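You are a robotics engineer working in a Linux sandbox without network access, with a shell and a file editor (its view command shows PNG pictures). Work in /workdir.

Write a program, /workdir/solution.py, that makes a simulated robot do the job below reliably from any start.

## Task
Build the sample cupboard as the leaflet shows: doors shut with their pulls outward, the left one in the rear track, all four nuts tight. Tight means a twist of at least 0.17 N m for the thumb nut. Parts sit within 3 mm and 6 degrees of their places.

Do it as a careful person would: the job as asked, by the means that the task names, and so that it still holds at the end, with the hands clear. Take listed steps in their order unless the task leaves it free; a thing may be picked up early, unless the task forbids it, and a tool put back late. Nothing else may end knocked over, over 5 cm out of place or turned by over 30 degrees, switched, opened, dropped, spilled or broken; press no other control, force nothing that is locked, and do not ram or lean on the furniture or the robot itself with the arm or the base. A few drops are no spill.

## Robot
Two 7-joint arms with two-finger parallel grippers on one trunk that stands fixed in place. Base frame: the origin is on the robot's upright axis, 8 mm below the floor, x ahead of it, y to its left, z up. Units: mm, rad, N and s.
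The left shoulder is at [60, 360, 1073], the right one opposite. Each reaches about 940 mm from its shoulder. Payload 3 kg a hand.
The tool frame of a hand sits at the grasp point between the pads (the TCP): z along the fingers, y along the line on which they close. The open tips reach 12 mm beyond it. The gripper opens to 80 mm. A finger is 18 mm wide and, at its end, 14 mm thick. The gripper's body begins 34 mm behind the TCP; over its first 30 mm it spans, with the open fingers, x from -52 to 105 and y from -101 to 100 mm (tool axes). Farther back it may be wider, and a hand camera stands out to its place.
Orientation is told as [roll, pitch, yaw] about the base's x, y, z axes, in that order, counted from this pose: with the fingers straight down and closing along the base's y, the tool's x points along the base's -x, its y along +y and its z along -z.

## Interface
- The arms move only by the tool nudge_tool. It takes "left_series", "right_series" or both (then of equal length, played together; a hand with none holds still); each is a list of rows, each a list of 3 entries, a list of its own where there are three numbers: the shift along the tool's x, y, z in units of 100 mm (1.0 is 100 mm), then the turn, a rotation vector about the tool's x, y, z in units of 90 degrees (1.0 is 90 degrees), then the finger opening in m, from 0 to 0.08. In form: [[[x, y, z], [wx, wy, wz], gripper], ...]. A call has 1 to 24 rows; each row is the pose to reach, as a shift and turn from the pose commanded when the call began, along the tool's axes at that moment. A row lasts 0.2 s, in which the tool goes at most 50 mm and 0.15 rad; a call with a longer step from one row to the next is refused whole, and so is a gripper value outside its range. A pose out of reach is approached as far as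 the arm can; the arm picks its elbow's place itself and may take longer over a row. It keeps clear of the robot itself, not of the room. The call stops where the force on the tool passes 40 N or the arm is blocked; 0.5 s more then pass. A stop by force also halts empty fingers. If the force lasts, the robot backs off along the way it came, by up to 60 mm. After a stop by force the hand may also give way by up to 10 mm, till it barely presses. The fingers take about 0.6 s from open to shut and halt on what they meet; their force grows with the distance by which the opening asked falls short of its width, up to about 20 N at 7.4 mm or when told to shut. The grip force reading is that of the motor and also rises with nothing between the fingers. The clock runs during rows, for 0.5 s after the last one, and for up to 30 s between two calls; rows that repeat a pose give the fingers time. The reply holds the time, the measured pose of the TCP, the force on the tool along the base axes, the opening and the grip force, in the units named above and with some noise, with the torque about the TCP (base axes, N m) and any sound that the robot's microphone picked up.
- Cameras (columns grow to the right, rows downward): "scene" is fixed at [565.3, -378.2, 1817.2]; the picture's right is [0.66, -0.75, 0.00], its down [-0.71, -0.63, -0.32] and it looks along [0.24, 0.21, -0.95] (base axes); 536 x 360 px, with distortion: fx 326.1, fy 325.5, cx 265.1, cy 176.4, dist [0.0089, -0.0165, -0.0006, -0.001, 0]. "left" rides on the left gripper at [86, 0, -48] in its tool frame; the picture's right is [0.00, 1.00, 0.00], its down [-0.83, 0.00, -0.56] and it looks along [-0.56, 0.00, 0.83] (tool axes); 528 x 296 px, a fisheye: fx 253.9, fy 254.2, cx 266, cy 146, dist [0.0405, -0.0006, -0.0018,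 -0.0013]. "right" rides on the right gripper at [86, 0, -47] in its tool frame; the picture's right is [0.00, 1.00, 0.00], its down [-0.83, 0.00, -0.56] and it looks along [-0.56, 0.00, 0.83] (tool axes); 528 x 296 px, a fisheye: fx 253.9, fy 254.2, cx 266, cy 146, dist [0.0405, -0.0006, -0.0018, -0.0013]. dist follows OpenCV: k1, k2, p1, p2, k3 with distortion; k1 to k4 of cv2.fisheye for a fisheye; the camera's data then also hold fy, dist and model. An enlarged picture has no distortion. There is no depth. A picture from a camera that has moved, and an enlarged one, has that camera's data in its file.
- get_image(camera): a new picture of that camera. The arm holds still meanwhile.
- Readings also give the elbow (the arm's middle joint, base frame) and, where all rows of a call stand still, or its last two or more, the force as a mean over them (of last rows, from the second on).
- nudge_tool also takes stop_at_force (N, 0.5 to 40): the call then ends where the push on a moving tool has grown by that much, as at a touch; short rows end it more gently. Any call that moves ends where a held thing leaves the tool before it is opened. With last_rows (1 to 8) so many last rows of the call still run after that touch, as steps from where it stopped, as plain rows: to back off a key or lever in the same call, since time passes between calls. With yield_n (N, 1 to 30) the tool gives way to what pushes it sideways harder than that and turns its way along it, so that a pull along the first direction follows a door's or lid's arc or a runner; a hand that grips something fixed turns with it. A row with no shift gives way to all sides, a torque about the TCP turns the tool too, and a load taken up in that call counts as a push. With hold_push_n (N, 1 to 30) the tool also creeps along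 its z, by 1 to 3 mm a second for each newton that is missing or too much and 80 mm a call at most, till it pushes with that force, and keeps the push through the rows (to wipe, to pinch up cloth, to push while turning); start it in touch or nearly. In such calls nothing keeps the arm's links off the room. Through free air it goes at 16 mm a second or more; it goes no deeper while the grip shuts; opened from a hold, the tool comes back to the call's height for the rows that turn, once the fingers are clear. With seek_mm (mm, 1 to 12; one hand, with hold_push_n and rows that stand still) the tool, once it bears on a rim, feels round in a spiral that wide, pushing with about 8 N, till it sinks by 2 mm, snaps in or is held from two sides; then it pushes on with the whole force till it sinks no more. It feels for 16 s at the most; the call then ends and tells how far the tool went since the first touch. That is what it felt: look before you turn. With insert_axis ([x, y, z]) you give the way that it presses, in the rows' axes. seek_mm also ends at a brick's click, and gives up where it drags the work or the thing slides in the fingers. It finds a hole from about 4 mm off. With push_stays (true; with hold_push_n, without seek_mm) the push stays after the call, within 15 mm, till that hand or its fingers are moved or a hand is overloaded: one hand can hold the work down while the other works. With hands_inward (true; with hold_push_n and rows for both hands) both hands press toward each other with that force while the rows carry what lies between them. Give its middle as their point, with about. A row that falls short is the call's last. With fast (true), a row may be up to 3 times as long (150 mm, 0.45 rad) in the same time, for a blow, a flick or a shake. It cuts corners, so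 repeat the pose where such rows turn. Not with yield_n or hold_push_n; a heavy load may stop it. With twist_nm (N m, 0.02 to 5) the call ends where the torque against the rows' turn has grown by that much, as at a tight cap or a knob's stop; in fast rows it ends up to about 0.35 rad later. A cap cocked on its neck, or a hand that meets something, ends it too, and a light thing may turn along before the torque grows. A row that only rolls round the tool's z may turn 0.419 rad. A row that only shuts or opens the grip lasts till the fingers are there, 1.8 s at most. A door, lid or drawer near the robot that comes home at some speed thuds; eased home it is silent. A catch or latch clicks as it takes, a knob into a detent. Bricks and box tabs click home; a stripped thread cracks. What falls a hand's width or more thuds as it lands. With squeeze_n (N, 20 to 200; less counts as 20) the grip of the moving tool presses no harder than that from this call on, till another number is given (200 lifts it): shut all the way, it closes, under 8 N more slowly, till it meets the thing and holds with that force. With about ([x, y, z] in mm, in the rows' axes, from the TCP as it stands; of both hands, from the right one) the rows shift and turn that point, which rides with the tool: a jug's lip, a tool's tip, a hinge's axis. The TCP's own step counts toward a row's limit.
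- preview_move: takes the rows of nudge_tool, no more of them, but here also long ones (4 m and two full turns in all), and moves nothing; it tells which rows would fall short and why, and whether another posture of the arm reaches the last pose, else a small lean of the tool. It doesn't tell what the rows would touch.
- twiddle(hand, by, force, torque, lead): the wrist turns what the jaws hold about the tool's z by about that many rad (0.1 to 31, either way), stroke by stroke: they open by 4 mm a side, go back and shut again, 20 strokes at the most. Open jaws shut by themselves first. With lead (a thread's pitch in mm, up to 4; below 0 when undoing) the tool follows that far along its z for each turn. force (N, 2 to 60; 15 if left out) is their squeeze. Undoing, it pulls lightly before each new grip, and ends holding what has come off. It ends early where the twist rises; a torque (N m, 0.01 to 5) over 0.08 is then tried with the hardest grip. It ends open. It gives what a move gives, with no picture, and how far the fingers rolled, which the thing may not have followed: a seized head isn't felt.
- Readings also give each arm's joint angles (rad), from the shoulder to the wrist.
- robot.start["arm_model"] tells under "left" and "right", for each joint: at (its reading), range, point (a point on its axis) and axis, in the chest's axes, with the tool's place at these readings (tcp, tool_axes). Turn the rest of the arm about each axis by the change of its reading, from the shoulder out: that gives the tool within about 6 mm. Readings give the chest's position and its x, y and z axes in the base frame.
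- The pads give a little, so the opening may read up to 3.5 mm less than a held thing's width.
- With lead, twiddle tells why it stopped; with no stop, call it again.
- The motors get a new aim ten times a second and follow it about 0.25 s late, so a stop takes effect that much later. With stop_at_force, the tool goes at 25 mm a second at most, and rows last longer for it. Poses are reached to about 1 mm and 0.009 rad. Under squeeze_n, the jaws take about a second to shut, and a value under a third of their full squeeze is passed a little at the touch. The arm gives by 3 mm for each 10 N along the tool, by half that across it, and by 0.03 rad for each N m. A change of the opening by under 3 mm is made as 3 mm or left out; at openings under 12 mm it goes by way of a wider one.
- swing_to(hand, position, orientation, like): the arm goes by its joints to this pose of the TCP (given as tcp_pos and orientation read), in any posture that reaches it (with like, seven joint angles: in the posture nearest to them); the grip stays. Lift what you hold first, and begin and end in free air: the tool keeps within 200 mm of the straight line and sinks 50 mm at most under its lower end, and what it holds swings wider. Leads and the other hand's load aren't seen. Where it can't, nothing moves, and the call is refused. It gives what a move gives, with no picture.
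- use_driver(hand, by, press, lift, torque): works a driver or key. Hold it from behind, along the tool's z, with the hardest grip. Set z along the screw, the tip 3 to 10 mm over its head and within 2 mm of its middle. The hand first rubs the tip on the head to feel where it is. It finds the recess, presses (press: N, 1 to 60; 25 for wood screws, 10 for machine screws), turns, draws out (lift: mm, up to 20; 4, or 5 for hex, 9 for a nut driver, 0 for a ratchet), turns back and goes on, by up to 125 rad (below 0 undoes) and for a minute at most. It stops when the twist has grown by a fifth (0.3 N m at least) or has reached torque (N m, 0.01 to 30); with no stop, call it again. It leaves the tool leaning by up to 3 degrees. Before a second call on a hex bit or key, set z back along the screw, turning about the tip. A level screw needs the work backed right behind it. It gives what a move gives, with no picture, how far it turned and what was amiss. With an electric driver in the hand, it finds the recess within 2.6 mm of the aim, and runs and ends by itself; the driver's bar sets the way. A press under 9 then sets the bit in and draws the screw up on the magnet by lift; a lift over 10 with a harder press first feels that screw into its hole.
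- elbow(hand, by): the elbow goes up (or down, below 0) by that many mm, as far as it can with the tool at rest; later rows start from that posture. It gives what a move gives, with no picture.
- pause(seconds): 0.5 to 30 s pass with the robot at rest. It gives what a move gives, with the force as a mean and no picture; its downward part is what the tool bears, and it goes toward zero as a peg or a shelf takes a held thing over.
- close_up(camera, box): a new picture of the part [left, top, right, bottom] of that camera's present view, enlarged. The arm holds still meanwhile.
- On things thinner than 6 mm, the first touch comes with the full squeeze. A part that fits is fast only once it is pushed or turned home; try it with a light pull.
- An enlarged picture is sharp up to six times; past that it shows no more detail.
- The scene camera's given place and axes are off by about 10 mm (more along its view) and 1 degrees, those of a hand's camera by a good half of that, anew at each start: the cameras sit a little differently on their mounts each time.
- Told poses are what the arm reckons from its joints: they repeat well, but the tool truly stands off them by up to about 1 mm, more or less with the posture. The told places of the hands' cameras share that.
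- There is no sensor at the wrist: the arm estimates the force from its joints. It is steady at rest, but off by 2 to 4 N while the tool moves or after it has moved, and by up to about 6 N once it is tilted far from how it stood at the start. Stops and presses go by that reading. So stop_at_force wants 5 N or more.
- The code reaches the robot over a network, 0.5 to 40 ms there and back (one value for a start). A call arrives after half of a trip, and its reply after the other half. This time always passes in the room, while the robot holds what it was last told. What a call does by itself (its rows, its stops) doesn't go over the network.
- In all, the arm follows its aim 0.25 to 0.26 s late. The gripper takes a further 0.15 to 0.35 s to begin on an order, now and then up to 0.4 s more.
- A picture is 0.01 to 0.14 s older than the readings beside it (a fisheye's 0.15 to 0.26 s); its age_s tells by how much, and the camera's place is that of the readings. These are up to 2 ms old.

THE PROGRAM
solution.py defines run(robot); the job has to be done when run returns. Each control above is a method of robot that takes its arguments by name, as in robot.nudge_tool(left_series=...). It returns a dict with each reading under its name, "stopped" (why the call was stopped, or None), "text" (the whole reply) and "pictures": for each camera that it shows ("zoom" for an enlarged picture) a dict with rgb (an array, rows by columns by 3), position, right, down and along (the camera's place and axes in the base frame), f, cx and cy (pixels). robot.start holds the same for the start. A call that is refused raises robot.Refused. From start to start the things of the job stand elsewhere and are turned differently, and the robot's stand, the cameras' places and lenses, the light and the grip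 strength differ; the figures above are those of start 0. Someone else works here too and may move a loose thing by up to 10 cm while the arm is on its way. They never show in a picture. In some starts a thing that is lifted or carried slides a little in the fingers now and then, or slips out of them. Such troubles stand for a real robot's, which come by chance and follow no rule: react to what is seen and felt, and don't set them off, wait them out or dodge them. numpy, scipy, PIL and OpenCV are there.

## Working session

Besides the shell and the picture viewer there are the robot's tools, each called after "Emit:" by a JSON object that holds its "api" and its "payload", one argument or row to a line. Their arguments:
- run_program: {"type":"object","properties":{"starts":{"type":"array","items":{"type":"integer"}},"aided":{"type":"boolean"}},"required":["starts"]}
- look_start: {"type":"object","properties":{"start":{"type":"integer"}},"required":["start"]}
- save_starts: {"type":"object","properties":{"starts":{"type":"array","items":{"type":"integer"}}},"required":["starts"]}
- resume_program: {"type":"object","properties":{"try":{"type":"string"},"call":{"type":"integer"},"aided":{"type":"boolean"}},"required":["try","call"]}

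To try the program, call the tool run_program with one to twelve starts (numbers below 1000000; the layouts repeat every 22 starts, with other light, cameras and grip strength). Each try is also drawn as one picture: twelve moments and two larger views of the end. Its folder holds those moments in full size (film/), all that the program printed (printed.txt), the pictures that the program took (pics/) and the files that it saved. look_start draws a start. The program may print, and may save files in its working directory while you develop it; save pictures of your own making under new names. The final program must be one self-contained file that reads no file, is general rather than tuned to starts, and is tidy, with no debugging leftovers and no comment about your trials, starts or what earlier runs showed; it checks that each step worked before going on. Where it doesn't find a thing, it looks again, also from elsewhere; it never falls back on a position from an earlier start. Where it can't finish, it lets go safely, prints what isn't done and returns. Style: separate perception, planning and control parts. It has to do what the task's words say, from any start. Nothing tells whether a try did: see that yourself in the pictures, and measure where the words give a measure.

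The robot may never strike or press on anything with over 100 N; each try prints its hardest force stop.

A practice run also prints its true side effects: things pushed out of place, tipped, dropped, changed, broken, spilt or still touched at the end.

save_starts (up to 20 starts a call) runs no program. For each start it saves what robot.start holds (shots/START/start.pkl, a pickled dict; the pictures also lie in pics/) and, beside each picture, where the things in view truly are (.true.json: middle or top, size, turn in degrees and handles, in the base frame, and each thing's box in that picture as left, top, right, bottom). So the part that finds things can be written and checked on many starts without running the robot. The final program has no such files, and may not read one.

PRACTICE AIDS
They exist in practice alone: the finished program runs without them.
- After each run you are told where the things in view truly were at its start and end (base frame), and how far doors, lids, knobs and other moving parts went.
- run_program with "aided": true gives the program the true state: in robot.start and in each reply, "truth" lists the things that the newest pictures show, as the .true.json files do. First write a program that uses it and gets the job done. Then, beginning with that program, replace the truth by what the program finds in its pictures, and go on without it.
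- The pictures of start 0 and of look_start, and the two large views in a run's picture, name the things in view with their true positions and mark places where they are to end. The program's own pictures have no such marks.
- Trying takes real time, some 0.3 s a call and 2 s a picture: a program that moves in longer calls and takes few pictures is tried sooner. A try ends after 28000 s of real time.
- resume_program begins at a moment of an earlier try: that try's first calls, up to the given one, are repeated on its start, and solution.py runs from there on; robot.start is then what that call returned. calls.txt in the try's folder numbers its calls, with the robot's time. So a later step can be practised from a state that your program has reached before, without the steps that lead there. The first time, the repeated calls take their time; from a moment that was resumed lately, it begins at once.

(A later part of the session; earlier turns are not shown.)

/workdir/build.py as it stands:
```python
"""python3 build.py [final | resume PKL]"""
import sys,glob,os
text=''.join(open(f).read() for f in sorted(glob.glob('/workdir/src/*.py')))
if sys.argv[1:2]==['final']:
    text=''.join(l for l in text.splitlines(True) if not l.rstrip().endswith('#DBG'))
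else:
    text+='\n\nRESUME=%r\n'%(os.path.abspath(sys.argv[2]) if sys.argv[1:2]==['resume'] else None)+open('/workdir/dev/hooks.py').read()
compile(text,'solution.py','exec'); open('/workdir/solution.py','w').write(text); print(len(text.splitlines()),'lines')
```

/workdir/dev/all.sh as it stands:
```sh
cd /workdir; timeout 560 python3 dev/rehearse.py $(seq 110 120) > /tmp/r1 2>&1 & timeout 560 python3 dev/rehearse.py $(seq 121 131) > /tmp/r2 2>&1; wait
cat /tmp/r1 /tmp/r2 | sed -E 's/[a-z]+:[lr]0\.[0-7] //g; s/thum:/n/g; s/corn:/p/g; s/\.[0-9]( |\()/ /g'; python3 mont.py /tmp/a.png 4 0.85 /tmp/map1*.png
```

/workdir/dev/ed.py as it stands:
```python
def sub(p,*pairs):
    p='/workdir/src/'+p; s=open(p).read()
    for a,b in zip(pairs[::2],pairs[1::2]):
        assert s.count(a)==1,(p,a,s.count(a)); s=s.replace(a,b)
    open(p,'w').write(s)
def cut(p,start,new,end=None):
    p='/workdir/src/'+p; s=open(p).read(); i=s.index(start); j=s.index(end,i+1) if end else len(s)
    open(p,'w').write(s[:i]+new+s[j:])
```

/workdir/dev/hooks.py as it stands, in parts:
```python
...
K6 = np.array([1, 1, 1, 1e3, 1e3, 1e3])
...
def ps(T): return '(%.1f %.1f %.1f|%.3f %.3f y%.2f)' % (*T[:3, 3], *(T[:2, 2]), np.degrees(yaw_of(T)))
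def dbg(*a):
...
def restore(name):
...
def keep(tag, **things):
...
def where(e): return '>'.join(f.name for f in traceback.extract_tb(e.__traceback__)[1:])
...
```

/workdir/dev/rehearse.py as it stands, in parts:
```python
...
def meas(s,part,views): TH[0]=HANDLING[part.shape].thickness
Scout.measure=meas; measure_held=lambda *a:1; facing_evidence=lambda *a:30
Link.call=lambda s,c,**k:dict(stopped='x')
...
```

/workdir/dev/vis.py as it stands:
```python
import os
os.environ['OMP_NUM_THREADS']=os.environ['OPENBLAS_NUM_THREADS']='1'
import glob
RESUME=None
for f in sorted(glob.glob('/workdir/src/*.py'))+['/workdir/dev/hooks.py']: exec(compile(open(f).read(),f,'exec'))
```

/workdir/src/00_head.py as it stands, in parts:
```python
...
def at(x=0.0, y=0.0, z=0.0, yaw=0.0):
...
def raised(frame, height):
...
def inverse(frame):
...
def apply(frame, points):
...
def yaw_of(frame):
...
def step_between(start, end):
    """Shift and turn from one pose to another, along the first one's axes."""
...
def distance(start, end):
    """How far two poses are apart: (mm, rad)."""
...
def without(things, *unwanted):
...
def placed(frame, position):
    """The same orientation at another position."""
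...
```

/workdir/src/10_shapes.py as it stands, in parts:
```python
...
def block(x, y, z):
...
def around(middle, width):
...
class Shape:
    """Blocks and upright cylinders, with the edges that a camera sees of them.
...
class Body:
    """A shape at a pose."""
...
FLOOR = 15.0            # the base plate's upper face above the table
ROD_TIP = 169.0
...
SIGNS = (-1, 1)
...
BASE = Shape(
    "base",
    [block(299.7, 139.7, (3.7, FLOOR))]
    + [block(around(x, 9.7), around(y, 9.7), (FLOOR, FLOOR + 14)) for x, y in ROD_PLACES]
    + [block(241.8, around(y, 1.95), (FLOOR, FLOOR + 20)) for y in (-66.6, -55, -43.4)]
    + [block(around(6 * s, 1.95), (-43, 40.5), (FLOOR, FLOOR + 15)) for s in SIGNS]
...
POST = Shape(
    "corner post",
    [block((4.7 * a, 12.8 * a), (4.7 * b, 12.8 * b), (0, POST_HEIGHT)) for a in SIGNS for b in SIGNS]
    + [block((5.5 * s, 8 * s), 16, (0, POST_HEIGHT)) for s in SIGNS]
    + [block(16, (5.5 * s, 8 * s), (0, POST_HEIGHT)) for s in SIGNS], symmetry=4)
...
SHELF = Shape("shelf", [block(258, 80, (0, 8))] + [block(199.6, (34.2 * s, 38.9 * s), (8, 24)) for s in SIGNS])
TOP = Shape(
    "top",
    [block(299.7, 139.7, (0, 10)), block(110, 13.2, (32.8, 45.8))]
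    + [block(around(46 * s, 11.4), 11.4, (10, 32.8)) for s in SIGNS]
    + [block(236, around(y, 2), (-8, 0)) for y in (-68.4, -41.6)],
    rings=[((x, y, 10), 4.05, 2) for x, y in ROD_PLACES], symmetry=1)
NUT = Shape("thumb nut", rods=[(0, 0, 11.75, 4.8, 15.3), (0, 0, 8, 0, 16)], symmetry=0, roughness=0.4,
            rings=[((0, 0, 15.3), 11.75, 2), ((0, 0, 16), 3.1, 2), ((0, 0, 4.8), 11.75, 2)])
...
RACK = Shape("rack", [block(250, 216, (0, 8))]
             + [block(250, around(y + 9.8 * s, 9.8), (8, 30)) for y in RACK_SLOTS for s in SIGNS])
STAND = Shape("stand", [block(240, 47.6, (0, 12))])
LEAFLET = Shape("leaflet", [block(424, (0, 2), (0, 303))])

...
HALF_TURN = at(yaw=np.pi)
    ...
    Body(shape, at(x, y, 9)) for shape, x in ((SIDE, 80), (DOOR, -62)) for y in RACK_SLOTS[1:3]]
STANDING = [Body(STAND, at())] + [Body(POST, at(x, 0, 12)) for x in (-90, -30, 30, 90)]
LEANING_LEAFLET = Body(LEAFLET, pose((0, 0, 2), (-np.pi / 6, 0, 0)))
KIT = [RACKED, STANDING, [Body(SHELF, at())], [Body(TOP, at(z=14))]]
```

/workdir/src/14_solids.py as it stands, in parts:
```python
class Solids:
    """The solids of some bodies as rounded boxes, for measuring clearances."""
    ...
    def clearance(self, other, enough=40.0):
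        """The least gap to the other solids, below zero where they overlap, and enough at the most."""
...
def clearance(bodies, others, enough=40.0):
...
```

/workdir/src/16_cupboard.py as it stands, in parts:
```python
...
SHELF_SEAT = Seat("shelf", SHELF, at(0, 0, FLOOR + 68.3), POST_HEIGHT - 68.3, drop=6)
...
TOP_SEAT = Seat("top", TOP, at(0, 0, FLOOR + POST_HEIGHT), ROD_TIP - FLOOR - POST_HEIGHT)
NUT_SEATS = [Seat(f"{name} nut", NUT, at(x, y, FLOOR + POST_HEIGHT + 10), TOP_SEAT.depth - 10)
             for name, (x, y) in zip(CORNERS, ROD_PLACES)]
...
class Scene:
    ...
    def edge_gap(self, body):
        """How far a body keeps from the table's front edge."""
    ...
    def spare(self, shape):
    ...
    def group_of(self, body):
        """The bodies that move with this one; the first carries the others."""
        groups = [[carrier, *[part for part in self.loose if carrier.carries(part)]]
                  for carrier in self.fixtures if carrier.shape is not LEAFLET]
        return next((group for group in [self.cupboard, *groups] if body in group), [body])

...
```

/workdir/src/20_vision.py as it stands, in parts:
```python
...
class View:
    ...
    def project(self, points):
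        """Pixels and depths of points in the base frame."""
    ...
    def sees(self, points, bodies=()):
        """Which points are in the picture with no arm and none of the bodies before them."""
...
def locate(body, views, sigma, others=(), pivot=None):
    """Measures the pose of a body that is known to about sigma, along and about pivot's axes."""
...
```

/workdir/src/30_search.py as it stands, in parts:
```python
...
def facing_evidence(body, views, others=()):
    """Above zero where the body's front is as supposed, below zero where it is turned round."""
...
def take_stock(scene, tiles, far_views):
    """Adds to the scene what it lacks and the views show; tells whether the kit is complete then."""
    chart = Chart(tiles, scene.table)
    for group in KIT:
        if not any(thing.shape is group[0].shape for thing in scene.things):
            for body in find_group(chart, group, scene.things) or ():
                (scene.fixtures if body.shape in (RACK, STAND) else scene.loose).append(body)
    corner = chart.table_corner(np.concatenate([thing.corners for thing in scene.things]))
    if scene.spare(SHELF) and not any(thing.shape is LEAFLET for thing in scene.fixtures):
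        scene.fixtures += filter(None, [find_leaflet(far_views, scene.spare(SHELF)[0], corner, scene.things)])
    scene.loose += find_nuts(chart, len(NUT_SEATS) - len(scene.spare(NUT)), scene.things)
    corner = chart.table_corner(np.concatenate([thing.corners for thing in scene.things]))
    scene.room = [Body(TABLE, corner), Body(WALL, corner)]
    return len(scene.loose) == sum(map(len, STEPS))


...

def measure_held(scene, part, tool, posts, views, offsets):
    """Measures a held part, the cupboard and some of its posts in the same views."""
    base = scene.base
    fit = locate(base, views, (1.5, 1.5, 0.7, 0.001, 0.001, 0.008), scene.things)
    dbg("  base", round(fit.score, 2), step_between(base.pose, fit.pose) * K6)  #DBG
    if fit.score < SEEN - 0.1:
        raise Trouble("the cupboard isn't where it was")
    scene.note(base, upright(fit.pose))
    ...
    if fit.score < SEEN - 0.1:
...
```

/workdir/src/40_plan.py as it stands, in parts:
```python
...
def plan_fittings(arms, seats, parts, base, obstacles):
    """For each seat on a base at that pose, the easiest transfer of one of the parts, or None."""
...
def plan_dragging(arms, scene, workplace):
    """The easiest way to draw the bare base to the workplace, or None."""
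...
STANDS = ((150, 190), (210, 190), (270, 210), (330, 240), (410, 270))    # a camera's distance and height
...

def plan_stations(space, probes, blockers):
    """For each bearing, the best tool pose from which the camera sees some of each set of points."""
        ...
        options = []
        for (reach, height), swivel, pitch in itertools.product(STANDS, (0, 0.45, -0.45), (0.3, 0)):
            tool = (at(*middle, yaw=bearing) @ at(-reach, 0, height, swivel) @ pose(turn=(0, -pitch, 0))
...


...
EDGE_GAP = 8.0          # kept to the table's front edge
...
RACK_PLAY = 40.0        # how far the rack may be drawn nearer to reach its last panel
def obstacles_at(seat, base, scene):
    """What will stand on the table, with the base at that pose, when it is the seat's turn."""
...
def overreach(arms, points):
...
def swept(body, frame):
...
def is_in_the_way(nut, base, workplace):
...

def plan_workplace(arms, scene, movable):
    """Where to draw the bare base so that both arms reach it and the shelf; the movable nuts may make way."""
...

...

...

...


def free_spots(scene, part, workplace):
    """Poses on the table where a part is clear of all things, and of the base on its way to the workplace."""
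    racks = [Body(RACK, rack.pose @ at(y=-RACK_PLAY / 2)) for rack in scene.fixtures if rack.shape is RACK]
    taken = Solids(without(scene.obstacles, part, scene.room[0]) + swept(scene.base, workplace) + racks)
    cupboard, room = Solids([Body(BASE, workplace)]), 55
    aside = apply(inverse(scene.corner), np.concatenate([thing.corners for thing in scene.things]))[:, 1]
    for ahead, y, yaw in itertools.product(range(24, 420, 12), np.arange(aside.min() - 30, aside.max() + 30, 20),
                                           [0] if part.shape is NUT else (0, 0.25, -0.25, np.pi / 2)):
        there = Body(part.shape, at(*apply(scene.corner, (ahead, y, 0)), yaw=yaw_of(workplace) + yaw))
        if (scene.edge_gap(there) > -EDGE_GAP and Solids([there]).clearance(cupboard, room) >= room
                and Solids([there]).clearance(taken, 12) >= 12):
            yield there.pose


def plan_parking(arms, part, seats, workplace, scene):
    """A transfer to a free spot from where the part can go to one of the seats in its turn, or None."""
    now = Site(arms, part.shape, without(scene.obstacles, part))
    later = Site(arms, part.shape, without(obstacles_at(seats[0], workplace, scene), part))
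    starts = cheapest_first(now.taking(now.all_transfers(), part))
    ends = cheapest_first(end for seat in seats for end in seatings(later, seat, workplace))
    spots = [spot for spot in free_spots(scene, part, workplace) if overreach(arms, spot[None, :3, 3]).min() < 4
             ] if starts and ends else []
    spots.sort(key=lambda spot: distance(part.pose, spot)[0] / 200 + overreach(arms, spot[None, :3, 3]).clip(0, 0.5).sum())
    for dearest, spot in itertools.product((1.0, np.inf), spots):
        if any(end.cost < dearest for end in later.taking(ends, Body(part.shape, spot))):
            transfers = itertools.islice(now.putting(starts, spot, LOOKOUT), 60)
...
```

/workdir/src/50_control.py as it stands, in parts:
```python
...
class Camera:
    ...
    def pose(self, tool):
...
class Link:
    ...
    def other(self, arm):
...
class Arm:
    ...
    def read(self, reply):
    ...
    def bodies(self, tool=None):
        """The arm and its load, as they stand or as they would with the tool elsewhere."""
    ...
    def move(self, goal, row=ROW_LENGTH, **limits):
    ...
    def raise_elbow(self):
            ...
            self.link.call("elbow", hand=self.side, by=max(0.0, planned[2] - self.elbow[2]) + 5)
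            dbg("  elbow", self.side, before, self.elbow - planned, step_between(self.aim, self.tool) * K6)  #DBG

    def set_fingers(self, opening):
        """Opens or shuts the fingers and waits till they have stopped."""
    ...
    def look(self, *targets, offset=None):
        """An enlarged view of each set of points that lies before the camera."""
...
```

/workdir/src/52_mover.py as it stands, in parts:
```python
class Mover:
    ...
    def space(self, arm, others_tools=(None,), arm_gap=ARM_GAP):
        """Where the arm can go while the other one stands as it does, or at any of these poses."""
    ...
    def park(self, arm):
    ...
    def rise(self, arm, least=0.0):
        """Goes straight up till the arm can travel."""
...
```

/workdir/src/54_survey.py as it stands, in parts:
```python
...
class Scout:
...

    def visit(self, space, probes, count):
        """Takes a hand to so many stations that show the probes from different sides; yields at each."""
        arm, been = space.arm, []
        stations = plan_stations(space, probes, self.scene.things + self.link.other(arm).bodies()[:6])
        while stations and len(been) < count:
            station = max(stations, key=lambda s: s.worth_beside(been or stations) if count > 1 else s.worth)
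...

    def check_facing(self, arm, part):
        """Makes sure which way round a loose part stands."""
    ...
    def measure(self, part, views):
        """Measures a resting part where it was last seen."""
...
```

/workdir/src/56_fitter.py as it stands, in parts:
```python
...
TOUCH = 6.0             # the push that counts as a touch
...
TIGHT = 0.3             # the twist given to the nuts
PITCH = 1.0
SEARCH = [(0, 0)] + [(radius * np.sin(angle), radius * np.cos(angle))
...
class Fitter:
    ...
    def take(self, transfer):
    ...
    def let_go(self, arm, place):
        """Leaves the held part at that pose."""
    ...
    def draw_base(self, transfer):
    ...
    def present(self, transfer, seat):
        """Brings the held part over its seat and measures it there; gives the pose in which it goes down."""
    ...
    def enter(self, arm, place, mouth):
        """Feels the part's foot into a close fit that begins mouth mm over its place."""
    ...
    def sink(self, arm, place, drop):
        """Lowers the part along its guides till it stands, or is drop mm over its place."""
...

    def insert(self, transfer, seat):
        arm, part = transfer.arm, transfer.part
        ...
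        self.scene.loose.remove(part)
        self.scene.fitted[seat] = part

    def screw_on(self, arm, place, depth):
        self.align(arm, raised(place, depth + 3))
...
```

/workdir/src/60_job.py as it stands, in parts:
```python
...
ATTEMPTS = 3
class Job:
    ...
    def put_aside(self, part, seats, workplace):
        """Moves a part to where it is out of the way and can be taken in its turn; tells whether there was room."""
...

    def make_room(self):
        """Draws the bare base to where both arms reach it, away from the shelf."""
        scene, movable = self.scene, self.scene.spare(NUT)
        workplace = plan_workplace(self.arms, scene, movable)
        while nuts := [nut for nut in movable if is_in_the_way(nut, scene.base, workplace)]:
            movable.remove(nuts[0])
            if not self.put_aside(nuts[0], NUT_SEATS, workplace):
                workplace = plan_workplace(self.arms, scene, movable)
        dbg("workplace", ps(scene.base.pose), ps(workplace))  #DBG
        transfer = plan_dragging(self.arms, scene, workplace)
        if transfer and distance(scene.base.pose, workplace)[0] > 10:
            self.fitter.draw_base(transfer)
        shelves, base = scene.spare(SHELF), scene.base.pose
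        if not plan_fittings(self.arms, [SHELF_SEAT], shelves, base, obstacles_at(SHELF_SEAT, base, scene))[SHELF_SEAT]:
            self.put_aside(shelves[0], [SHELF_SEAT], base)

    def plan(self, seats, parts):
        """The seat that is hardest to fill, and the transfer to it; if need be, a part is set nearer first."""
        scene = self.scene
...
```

View /tmp/m.png

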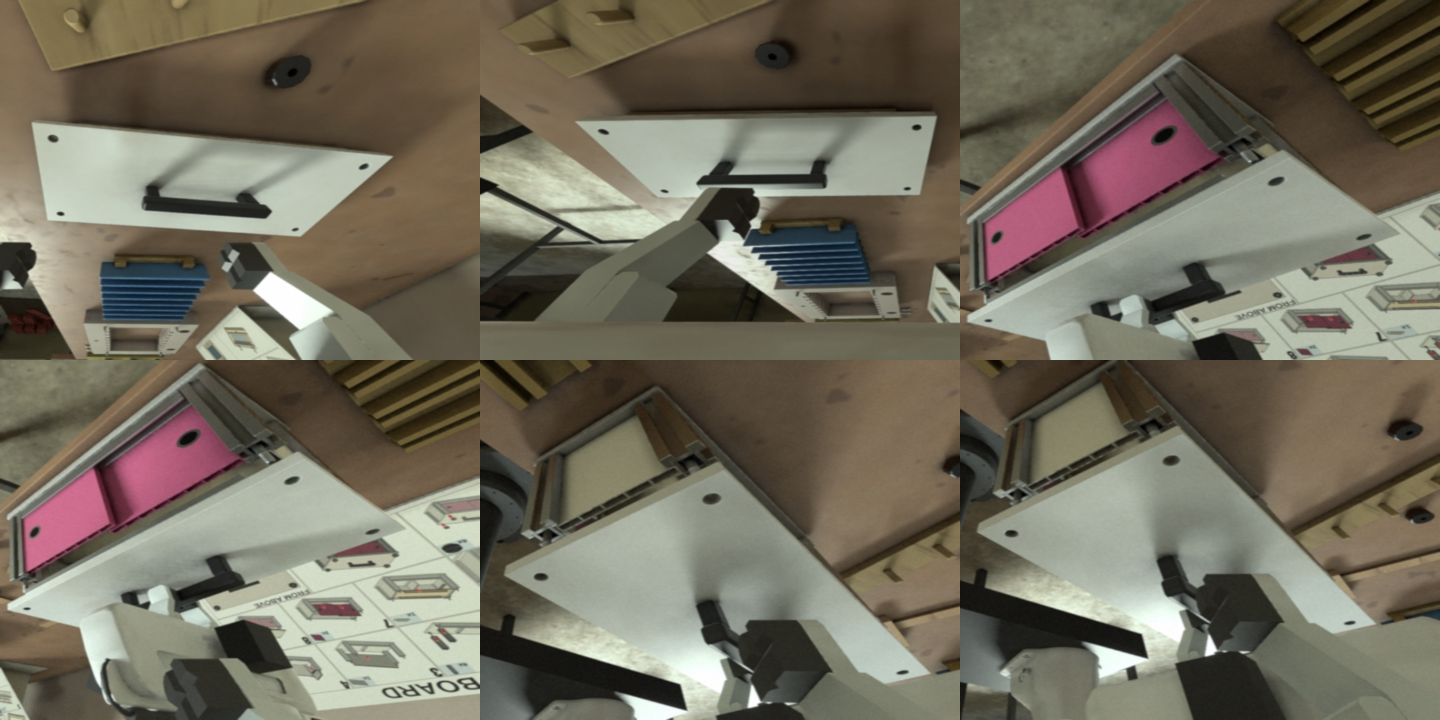

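```bash
cd /workdir && cat > /tmp/t.py <<'E'
exec(open('/workdir/dev/vis.py').read())
D=restore('/workdir/runs/015_start122/facing_0587.pkl'); top=D['part'].pose@HALF_TURN; sc=D['scene']
stand=[f for f in sc.fixtures if f.shape is STAND][0]
def rect(v,T,u,w,k=2):
    U,W=np.meshgrid(np.arange(*u,1/k),np.arange(*w,1/k)[::-1]); P=apply(T,np.stack([U,W,0*U],-1)); px,_=v.project(P)
    im=cv2.remap(v.image,np.float32(px),None,cv2.INTER_LINEAR); im=np.uint8(np.clip(im*1.5,0,255))[:,:,::-1].copy()
    im[::10*k,::10*k]=255; im[::50*k,::2]=255; im[::2,::50*k]=255; return im
best=[]
for f in sorted(glob.glob('/workdir/runs/015*/[ms]*_0*.pkl')):
    if int(f[-8:-4])<610: continue
    for v in restore(f)['views']:
        pts=apply(top,[(x,y,0) for x in (-130,0,130) for y in (-50,50)])
        best.append((v.sees(pts).mean()**2*v.focal/np.linalg.norm(v.pose[:3,3]-top[:3,3]),f,v))
best.sort(key=lambda b:-b[0]); print([b[:2] for b in best[:3]])
ims=[rect(b[2],top,(-200,200),(-100,100)) for b in best[:2]]
v=D['views'][0]; ims.append(rect(v,stand.pose@pose(turn=(np.pi/2,0,0)),(-200,200),(0,100)))
cv2.imwrite('/tmp/m.png',np.vstack(ims))
E
python3 /tmp/t.py
```

```text
[(np.float64(0.48899563596990714), '/workdir/runs/015_start122/sight_0675.pkl'), (np.float64(0.2253719186647719), '/workdir/runs/015_start122/sight_0764.pkl'), (np.float64(0.2020693913979664), '/workdir/runs/015_start122/sight_0764.pkl')]
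```

View /tmp/m.png

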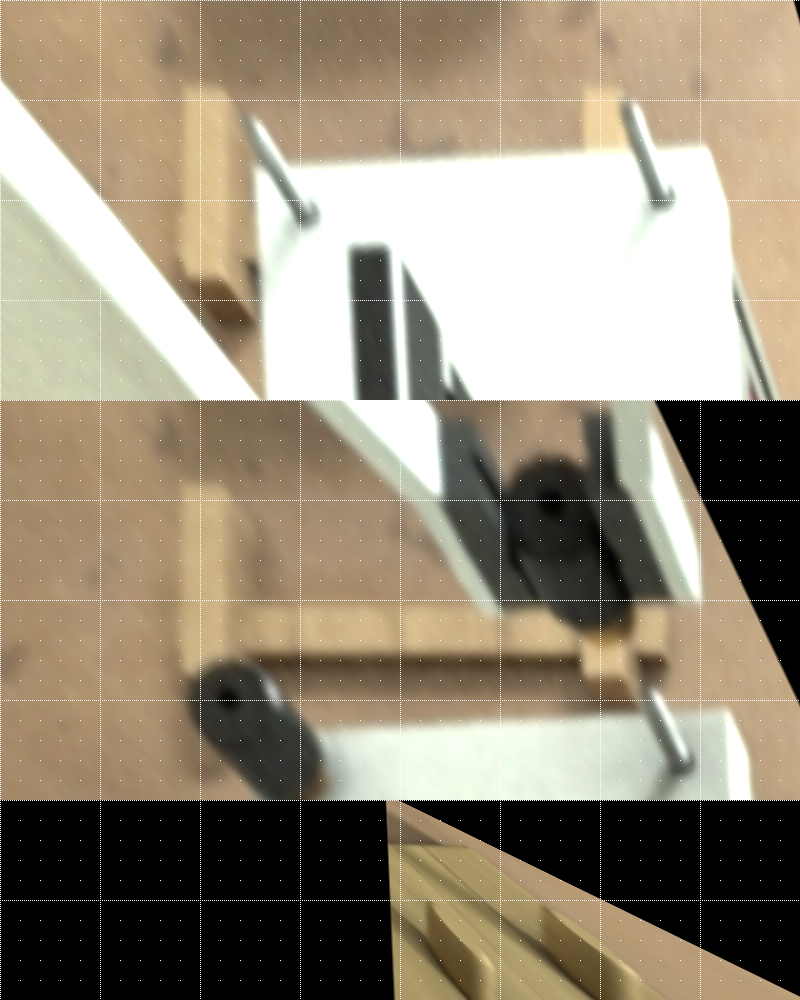

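```bash
cd /workdir && cat > /tmp/e.py <<'E'
exec(open('/workdir/dev/ed.py').read())
sub('10_shapes.py','''STAND = Shape("stand", [block(240, 47.6, (0, 12))])
''','''PEGS = (-90, -30, 30, 90)
STAND = Shape("stand", [block(240, 47.6, (0, 12))] + [block(around(x, 9), 9, (12, 52)) for x in PEGS])
BEARER = Shape("bearer", [block(240, 24, (0, 5))] + [block(around(100 * s, 20), 112, (0, 14)) for s in SIGNS])
''','for x in (-90, -30, 30, 90)]\nLEAN','for x in PEGS]\nLEAN')
sub('16_cupboard.py','if carrier.shape is not LEAFLET]','if carrier.shape in (RACK, STAND)]')
sub('30_search.py','''else scene.loose).append(body)
''','''else scene.loose).append(body)
                if body.shape is TOP:
                    scene.fixtures.append(Body(BEARER, raised(body.pose, -BEARER.height)))
''')
cut('40_plan.py','def free_spots','''def free_spots(scene, part, workplace):
    """Where a part may be left clear of all things, and of the base on its way to the workplace: (pose, crampedness)."""
    if TOP_SEAT in scene.fitted:
        for spot in (scene.fitted[TOP_SEAT].pose @ at(100 * s, 0, 10) for s in SIGNS):
            if clearance([Body(part.shape, spot)], scene.loose) > 20:
                yield spot, 0.0
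    others = without(scene.obstacles, part, *scene.cupboard, scene.room[0])
    racks = [Body(RACK, rack.pose @ at(y=-RACK_PLAY)) for rack in others if rack.shape is RACK]
    neighbours = [(Solids([Body(BASE, workplace)]), 55, 130), (Solids(others + swept(scene.base, workplace)), 12, 35),
                  (Solids(racks), -RACK_PLAY / 4, 30)]      # with the least gap and the one wished for
    aside = apply(inverse(scene.corner), np.concatenate([thing.corners for thing in scene.things]))[:, 1]
    for ahead, y, yaw in itertools.product(range(24, 420, 12), np.arange(aside.min() - 30, aside.max() + 30, 20),
                                           [0] if part.shape is NUT else (0, 0.25, -0.25, np.pi / 2)):
        there = Body(part.shape, at(*apply(scene.corner, (ahead, y, 0)), yaw=yaw_of(workplace) + yaw))
        solids, wants = Solids([there]), [max(0.0, 25 - scene.edge_gap(there)) / (25 + EDGE_GAP)]
        for neighbour, least, wish in neighbours:
            if max(wants) < 1:
                wants.append((wish - solids.clearance(neighbour, wish)) / (wish - least))
        if max(wants) < 1:
            yield there.pose, np.square(wants).sum()


''','def plan_parking')
sub('40_plan.py','''    spots = [spot for spot in free_spots(scene, part, workplace) if overreach(arms, spot[None, :3, 3]).min() < 4
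             ] if starts and ends else []
    spots.sort(key=lambda spot: distance(part.pose, spot)[0] / 200 + overreach(arms, spot[None, :3, 3]).clip(0, 0.5).sum())
    for dearest, spot in itertools.product((1.0, np.inf), spots):
''','''    spots = []
    for spot, cramped in free_spots(scene, part, workplace) if starts and ends else ():
        beyond = overreach({start.arm for start in starts}, spot[None, :3, 3]).min()
        if beyond < 4:
            spots.append((cramped + beyond + distance(part.pose, spot)[0] / 1000, spot))
    for dearest, (_, spot) in itertools.product((1.0, np.inf), sorted(spots, key=lambda spot: spot[0])):
''')
sub('50_control.py','''step_between(self.aim, self.tool) * K6)  #DBG
''','''step_between(self.aim, self.tool) * K6)  #DBG
            self.aim = self.tool
''')
cut('54_survey.py','    def check_facing','''    def check_facing(self, arm, top):
        """Looks under the top's long edges, from low down, to see on which side its rails are."""
        self.mover.park(self.link.other(arm))
        underneath = apply(top.pose, list(itertools.product((-123, 123), (-58, -60, -62, 62, 60, 58), [-9.5])))
        evidence = 0.0
        for _ in self.visit(self.mover.space(arm), [underneath[:6], underneath[6:]], 3, STANDS[:0:-1]):
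            views = arm.look(top.corners)
            self.measure(top, views)
            evidence += facing_evidence(top, views, self.scene.things)
            dbg("  facing", round(evidence, 1), apply(inverse(top.pose), views[0].pose[:3, 3]))  #DBG
            keep("facing", views=views, part=top, scene=self.scene)  #DBG
            if abs(evidence) > 4:
                break
        if evidence < 0:
            top.pose = top.pose @ HALF_TURN

''','    def measure')
sub('54_survey.py','def visit(self, space, probes, count):','def visit(self, space, probes, count, stands=STANDS):',
 'self.link.other(arm).bodies()[:6])\n        while','self.link.other(arm).bodies()[:6], stands)\n        while')
sub('40_plan.py','def plan_stations(space, probes, blockers):','def plan_stations(space, probes, blockers, stands):','itertools.product(STANDS, (0, 0.45','itertools.product(stands, (0, 0.45')
sub('56_fitter.py','PITCH = 1.0','PITCH = 2.0','''        self.scene.fitted[seat] = part
''','''        self.scene.fitted[seat] = part
        self.scout.inspect(arm, part)
''')
s=open('/workdir/src/54_survey.py').read().rstrip('\n')
open('/workdir/src/54_survey.py','w').write(s+'''

    def inspect(self, worker, part):
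        views = [view for arm in (worker, self.link.other(worker)) for view in arm.look(part.corners)]
        keep("inspect", views=views, part=part, scene=self.scene)  #DBG
        fit = locate(part, views, (1.5, 1.5, 2, 0.02, 0.01, 0.02), self.scene.things)
        dbg("  inspected", round(fit.score, 2), step_between(part.pose, fit.pose) * K6)  #DBG


''')
E
python3 /tmp/e.py && sed -i 's/timeout 560/timeout 1500/g' dev/all.sh && bash dev/all.sh
```

```text
110 (741 -80 (628 -57  shel:r3 [9s] back:l2 side:l1 door:l0 TROUBLE list index out of range @persist>fit_one>check_facing | 19 s cpu, 574 s robot
111 nr0 nr1 (700 -54 (598 -46  [8s] side:l0 divi:l0 shel:r1 TROUBLE list index out of range @persist>fit_one>check_facing | 17 s cpu, 559 s robot
112 (714 8 74(597 1 74 [6s] pr0 back:l1 divi:l1 shel:l3 TROUBLE list index out of range @persist>fit_one>check_facing | 16 s cpu, 530 s robot
113 nl0 nl1 (697 224 (590 198  [5s] pl1 TROUBLE list index out of range @persist>fit_one>check_facing | 14 s cpu, 536 s robot
114 nr1 (593 -25 (494 -45  [8s] side:l0 TROUBLE list index out of range @persist>fit_one>check_facing | 18 s cpu, 546 s robot
115 nr0 nr1 nr0 nr0 (575 -193 476 -169 base:l1 [7s] door:l1 TROUBLE list index out of range @persist>fit_one>check_facing | 17 s cpu, 574 s robot
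116 nl1 nr0 nl1 (607 161 (483 129  base:r0 [9s] divi:l0 TROUBLE list index out of range @persist>fit_one>check_facing | 18 s cpu, 587 s robot
117 nl1 nl0 (627 83 7(531 52 7 [7s] pl0 divi:l1 TROUBLE list index out of range @persist>fit_one>check_facing | 17 s cpu, 569 s robot
118 (725 73 7(602 66 7 [10s] pl0 pr0 back:l1 shel:l1 TROUBLE list index out of range @persist>fit_one>check_facing | 19 s cpu, 554 s robot
119 nr1 (739 -50 (645 -43  shel:r3 [12s] back:l2 side:l0 divi:l0 shel:r1 TROUBLE list index out of range @persist>fit_one>check_facing | 21 s cpu, 571 s robot
120 (660 159 (575 118  [5s] pr1 divi:l0 TROUBLE list index out of range @persist>fit_one>check_facing | 14 s cpu, 536 s robot
121 nl1 (655 216 (559 212  [6s] pl0 divi:l0 TROUBLE list index out of range @persist>fit_one>check_facing | 14 s cpu, 536 s robot
122 (721 -90 (619 -45  [8s] back:l1 side:l0 shel:r2 TROUBLE list index out of range @persist>fit_one>check_facing | 18 s cpu, 542 s robot
123 (620 -87 (512 -88  [9s] divi:r1 TROUBLE list index out of range @persist>fit_one>check_facing | 19 s cpu, 575 s robot
124 nl0 nl1 (525 20 7(427 31 7 [14s] divi:l1 TROUBLE list index out of range @persist>fit_one>check_facing | 25 s cpu, 585 s robot
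125 nr1 (635 -122 521 -75  [9s] side:r0 TROUBLE list index out of range @persist>fit_one>check_facing | 19 s cpu, 554 s robot
126 (666 -191 574 -149 [8s] back:l3 side:r1 door:l1 TROUBLE list index out of range @persist>fit_one>check_facing | 18 s cpu, 559 s robot
127 nl1 (552 71 7(500 59 7 [5s] divi:l1 TROUBLE list index out of range @persist>fit_one>check_facing | 15 s cpu, 538 s robot
128 (736 63 7(610 56 7 shel:l2 [11s] pl1 pr1 divi:l0 TROUBLE list index out of range @persist>fit_one>check_facing | 20 s cpu, 568 s robot
129 nl1 (622 19 7(540 -18  [7s] divi:l0 TROUBLE list index out of range @persist>fit_one>check_facing | 16 s cpu, 541 s robot
130 (690 77 7(575 58 7 [8s] pl0 pr0 shel:l1 TROUBLE list index out of range @persist>fit_one>check_facing | 18 s cpu, 548 s robot
131 nl1 (637 64 7(518 80 7 [14s] divi:l0 TROUBLE list index out of range @persist>fit_one>check_facing | 24 s cpu, 576 s robot
```

```bash
cd /workdir && sed -i 's/apply(inverse(top.pose), views\[0\].pose\[:3, 3\])/apply(inverse(top.pose), arm.camera.pose(arm.tool)[:3, 3])/' src/54_survey.py && sed -i 's/^Scout.measure=meas;/Scout.inspect=lambda *a:None; Scout.measure=meas;/; s/^    if a\[0\]==.workplace.*/    if a[0]=="  facing" and len(a)>2: OUT.append(str(np.int32(a[2])).replace(" ",","))/' dev/rehearse.py && bash dev/all.sh
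```

```text
110 shel:r3 [9s] back:l2 side:l1 door:l0 [198,366,251] | 23 s cpu, 759 s robot
111 nr0 nr1 [7s] side:l0 divi:l0 shel:r1 [152,387,252] | 22 s cpu, 720 s robot
112 [6s] pr0 back:l1 divi:l1 shel:l3 [124,397,252] nl0 | 22 s cpu, 705 s robot
113 nl0 nl1 [5s] pl1 [-103,,315,,233] top:r0 nl0 | 20 s cpu, 717 s robot
114 nr1 [8s] side:l0 [158,384,252] nr1 TROUBLE no arm can bring the rear left nut to its place @persist>fit_one>plan | 45 s cpu, 684 s robot
115 nr0 nr1 nr0 nr0 base:l1 [6s] door:l1 [133,394,267] | 21 s cpu, 740 s robot
116 nl1 nr0 nl1 base:r0 [8s] divi:l0 [103,403,252] nl1 | 22 s cpu, 752 s robot
117 nl1 nl0 [7s] pl0 divi:l1 [152,387,252] nr0 | 21 s cpu, 740 s robot
118 [9s] pl0 pr0 back:l1 shel:l1 [-152,,293,,229] nl0 | 21 s cpu, 733 s robot
119 nr1 shel:r3 [10s] back:l2 side:l0 divi:l0 shel:r1 [,97,315,238] | 22 s cpu, 742 s robot
120 [5s] pr1 divi:l0 [131,394,252] nl0 nl1 nl0 | 18 s cpu, 725 s robot
121 nl1 [6s] pl0 divi:l0 [-142,,370,,260] top:r2 nl0 | 20 s cpu, 736 s robot
122 [7s] back:l1 side:l0 shel:r2 [,70,317,228] | 24 s cpu, 727 s robot
123 [9s] divi:r1 [103,403,252] | 25 s cpu, 739 s robot
124 nl0 nl1 [15s] divi:l1 [,91,402,254] | 31 s cpu, 759 s robot
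125 nr1 [9s] side:r0 [165,381,252] | 23 s cpu, 714 s robot
126 [8s] back:l3 side:r1 door:l1 [141,383,258] top:r1 | 23 s cpu, 733 s robot
127 nl1 [5s] divi:l1 [145,390,252] TROUBLE no arm can bring the rear right nut to its place @persist>fit_one>plan | 143 s cpu, 678 s robot
128 shel:l2 [10s] pl1 pr1 divi:l0 [,97,402,264] | 24 s cpu, 757 s robot
129 nl1 [6s] divi:l0 [,96,404,252] TROUBLE no arm can bring the rear left nut to its place @persist>fit_one>plan | 20 s cpu, 678 s robot
130 [7s] pl0 pr0 shel:l1 [,-27,-398,,264] nl1 | 21 s cpu, 722 s robot
131 nl1 [14s] divi:l0 [178,375,252] nr1 | 27 s cpu, 736 s robot
```

View /tmp/a.png

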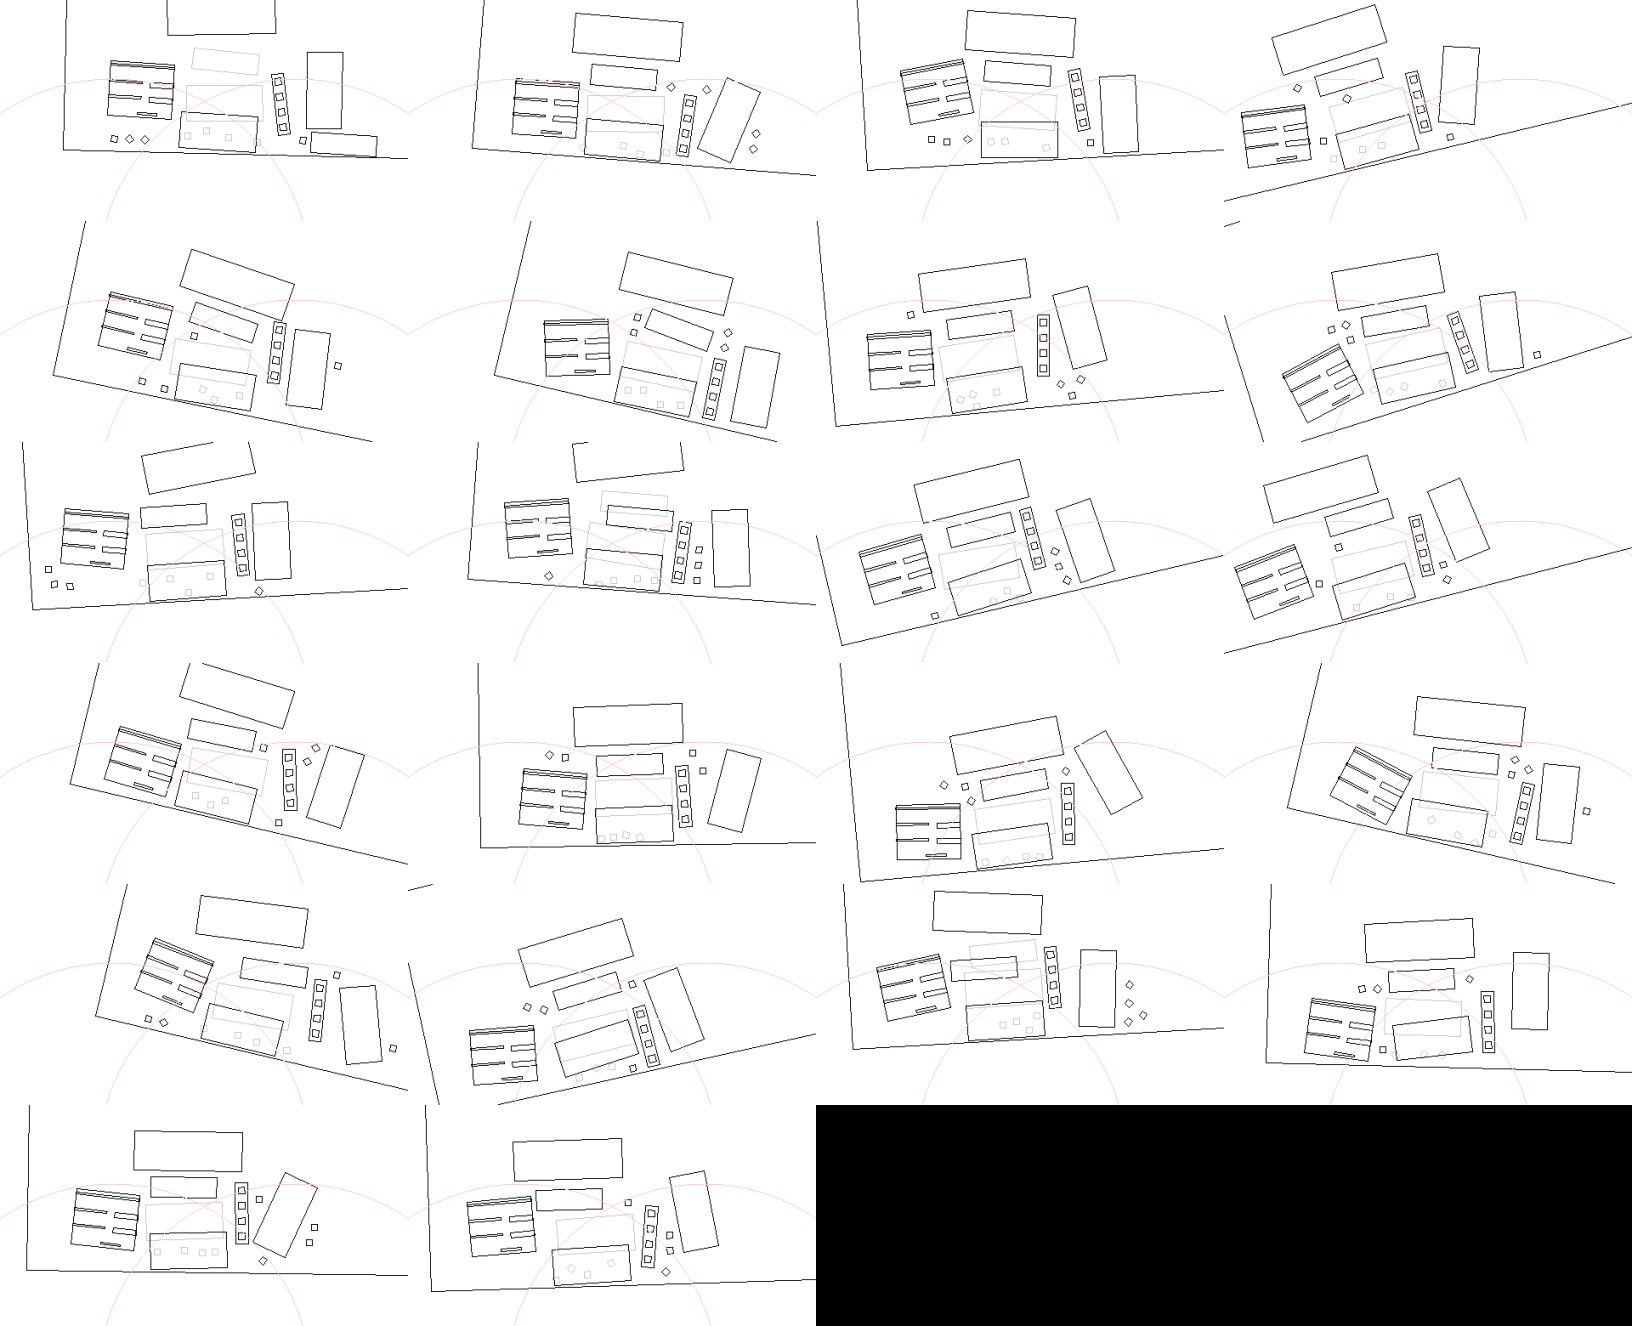

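```bash
cd /workdir && sed -i 's/^cv2.imwrite(.\/tmp\/b.png.*/cv2.imwrite("\/tmp\/b.png",np.hstack(ims))/' dev/q7.py && python3 dev/q7.py 114 127 129
```

```text
114 (494.8 -45.4 745.4|0.000 0.000 y-99.00)
   rear left nut (570.2 79.3 900.4|0.000 0.000 y-99.00) {'left': np.float64(0.0), 'right': np.float64(0.1)}
   (487.0 155.0 745.4|0.000 0.000 y82.00) room 35 [{'left': None, 'right': None}, {'left': np.float64(2.1), 'right': None}]
127 (500.9 59.7 735.4|0.000 0.000 y-71.99)
   rear right nut (595.0 -51.7 890.4|0.000 0.000 y-71.99) {'left': np.float64(0.0), 'right': np.float64(0.0)}
   (423.0 -82.6 735.4|0.000 0.000 y12.50) room 36 [{'left': None, 'right': None}, {'left': np.float64(1.5), 'right': None}]
129 (540.6 -18.9 744.4|0.000 0.000 y-83.41)
   rear left nut (579.7 121.5 899.4|0.000 0.000 y-83.41) {'left': np.float64(0.0), 'right': np.float64(0.2)}
   (496.6 175.6 744.4|0.000 0.000 y-1.50) room 36 [{'left': None, 'right': None}, {'left': None, 'right': None}]
```

```bash
cd /workdir && cat > /tmp/e.py <<'E'
exec(open('/workdir/dev/ed.py').read())
sub('40_plan.py','at(100 * s, 0, 10) for s','at(100 * s, 0, 11) for s',
'''def plan_workplace''','''def can_wait(arms, part, seats, workplace, scene):
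    """Whether the part can go to one of the seats from where it lies when its turn comes."""
    return any(plan_fittings(arms, seats, [part], workplace, obstacles_at(seats[0], workplace, scene)).values())


def plan_workplace''')
cut('60_job.py','    def make_room','''    def make_room(self):
        """Draws the bare base to where both arms reach it, and moves the parts that it would shut in."""
        scene, movable = self.scene, self.scene.spare(NUT)
        workplace = plan_workplace(self.arms, scene, movable)
        while nut := next((nut for nut in movable if is_in_the_way(nut, scene.base, workplace)
                           or not can_wait(self.arms, nut, NUT_SEATS, workplace, scene)), None):
            movable.remove(nut)
            if not self.put_aside(nut, NUT_SEATS, workplace):
                workplace = plan_workplace(self.arms, scene, movable)
        dbg("workplace", ps(scene.base.pose), ps(workplace))  #DBG
        transfer = plan_dragging(self.arms, scene, workplace)
        if transfer and distance(scene.base.pose, workplace)[0] > 10:
            self.fitter.draw_base(transfer)
        shelf, = scene.spare(SHELF)
        if not can_wait(self.arms, shelf, [SHELF_SEAT], scene.base.pose, scene):
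            self.put_aside(shelf, [SHELF_SEAT], scene.base.pose)

''','    def plan(')
E
python3 /tmp/e.py && bash dev/all.sh | sed -E 's/\[[-,0-9]*\]//'
```

```text
110 shel:r3 [8s] back:l2 side:l1 door:l0  | 22 s cpu, 759 s robot
111 nr0 nr1 [7s] side:l0 divi:l0 shel:r1  | 19 s cpu, 720 s robot
112 [8s] pr0 back:l1 divi:l1 shel:l3  nl0 | 20 s cpu, 707 s robot
113 nl0 nl1 [6s] pl1  top:r0 nl0 | 17 s cpu, 717 s robot
114 nr1 [10s] side:l0  nr1 | 26 s cpu, 738 s robot
115 nr0 nr1 nr0 nr0 base:l1 [7s] door:l1  | 23 s cpu, 740 s robot
116 nl1 nr0 nl1 base:r0 [9s] divi:l0  nl1 | 24 s cpu, 752 s robot
117 nl1 nl0 [8s] pl0 divi:l1  nr0 | 25 s cpu, 740 s robot
118 [11s] pl0 pr0 back:l1 shel:l1  nl0 | 25 s cpu, 733 s robot
119 nr1 shel:r3 [13s] back:l2 side:l0 divi:l0 shel:r1  | 27 s cpu, 742 s robot
120 nl1 [11s] pr1 divi:l0  nl0 nl1 | 25 s cpu, 734 s robot
121 nl1 [6s] pl0 divi:l0  top:r2 nl0 | 19 s cpu, 736 s robot
122 [10s] back:l1 side:l0 shel:r2  | 24 s cpu, 726 s robot
123 [8s] divi:r1  | 20 s cpu, 739 s robot
124 nl0 nl1 [12s] divi:l1  | 26 s cpu, 759 s robot
125 nr1 [9s] side:r0  | 25 s cpu, 714 s robot
126 [9s] back:l3 side:r1 door:l1  top:r1 | 24 s cpu, 733 s robot
127 nl1 nl1 [9s] divi:l1  | 25 s cpu, 745 s robot
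128 shel:l2 [13s] pl1 pr1 divi:l0  | 29 s cpu, 757 s robot
129 nl1 nr1 [9s] divi:l0  | 24 s cpu, 728 s robot
130 [9s] pl0 pr0 shel:l1  nl1 | 23 s cpu, 722 s robot
131 nl1 [15s] divi:l0  nr1 | 29 s cpu, 736 s robot
```

```bash
cd /workdir && cat > /tmp/e.py <<'E'
exec(open('/workdir/dev/ed.py').read())
cut('56_fitter.py','    def insert','''    def lower(self, arm, seat, place):
        """Takes the held part down into its seat; gives the pose in which it ends."""
        part = arm.part
        if part.shape is POST:
            self.enter(arm, place, ROD_TIP - FLOOR)
        arm.move(placed(place, np.r_[place[:2, 3], part.pose[2, 3]]) @ inverse(arm.hold), 5)
        if part.shape is NUT:
            self.screw_on(arm, place, seat.depth)
        else:
            self.enter(arm, place, seat.depth)
            self.sink(arm, place, seat.drop)
        if seat.slide:
            place = place @ at(-seat.slide)
            arm.move(raised(arm.aim, 2.5))
            arm.move(at(*(place - part.pose)[:2, 3]) @ arm.aim, 1.0, stop_at_force=TOUCH)
        return place

    def insert(self, transfer, seat):
        arm, part = transfer.arm, transfer.part
        self.take(transfer)
        for attempt in range(ATTEMPTS):
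            try:
                place = self.lower(arm, seat, self.present(transfer, seat))
                break
            except Trouble as trouble:
                if not arm.part or attempt == ATTEMPTS - 1:
                    raise
                dbg("TROUBLE", trouble, where(trouble))  #DBG
                self.mover.rise(arm)
        self.let_go(arm, place)
        self.scene.loose.remove(part)
        self.scene.fitted[seat] = part
        self.scout.inspect(arm, part)

''','    def screw_on')
E
python3 /tmp/e.py && python3 dev/rehearse.py 113 | tail -c 100 && python3 build.py && rm -rf runs/00[3-8]*
```

```text
[-103,,315,,233] top:r0.8 thum:l0.0 thum:l0.0 thum:l0.1 thum:l0.8 thum:l0.0 | 21 s cpu, 717 s robot
2302 lines
```

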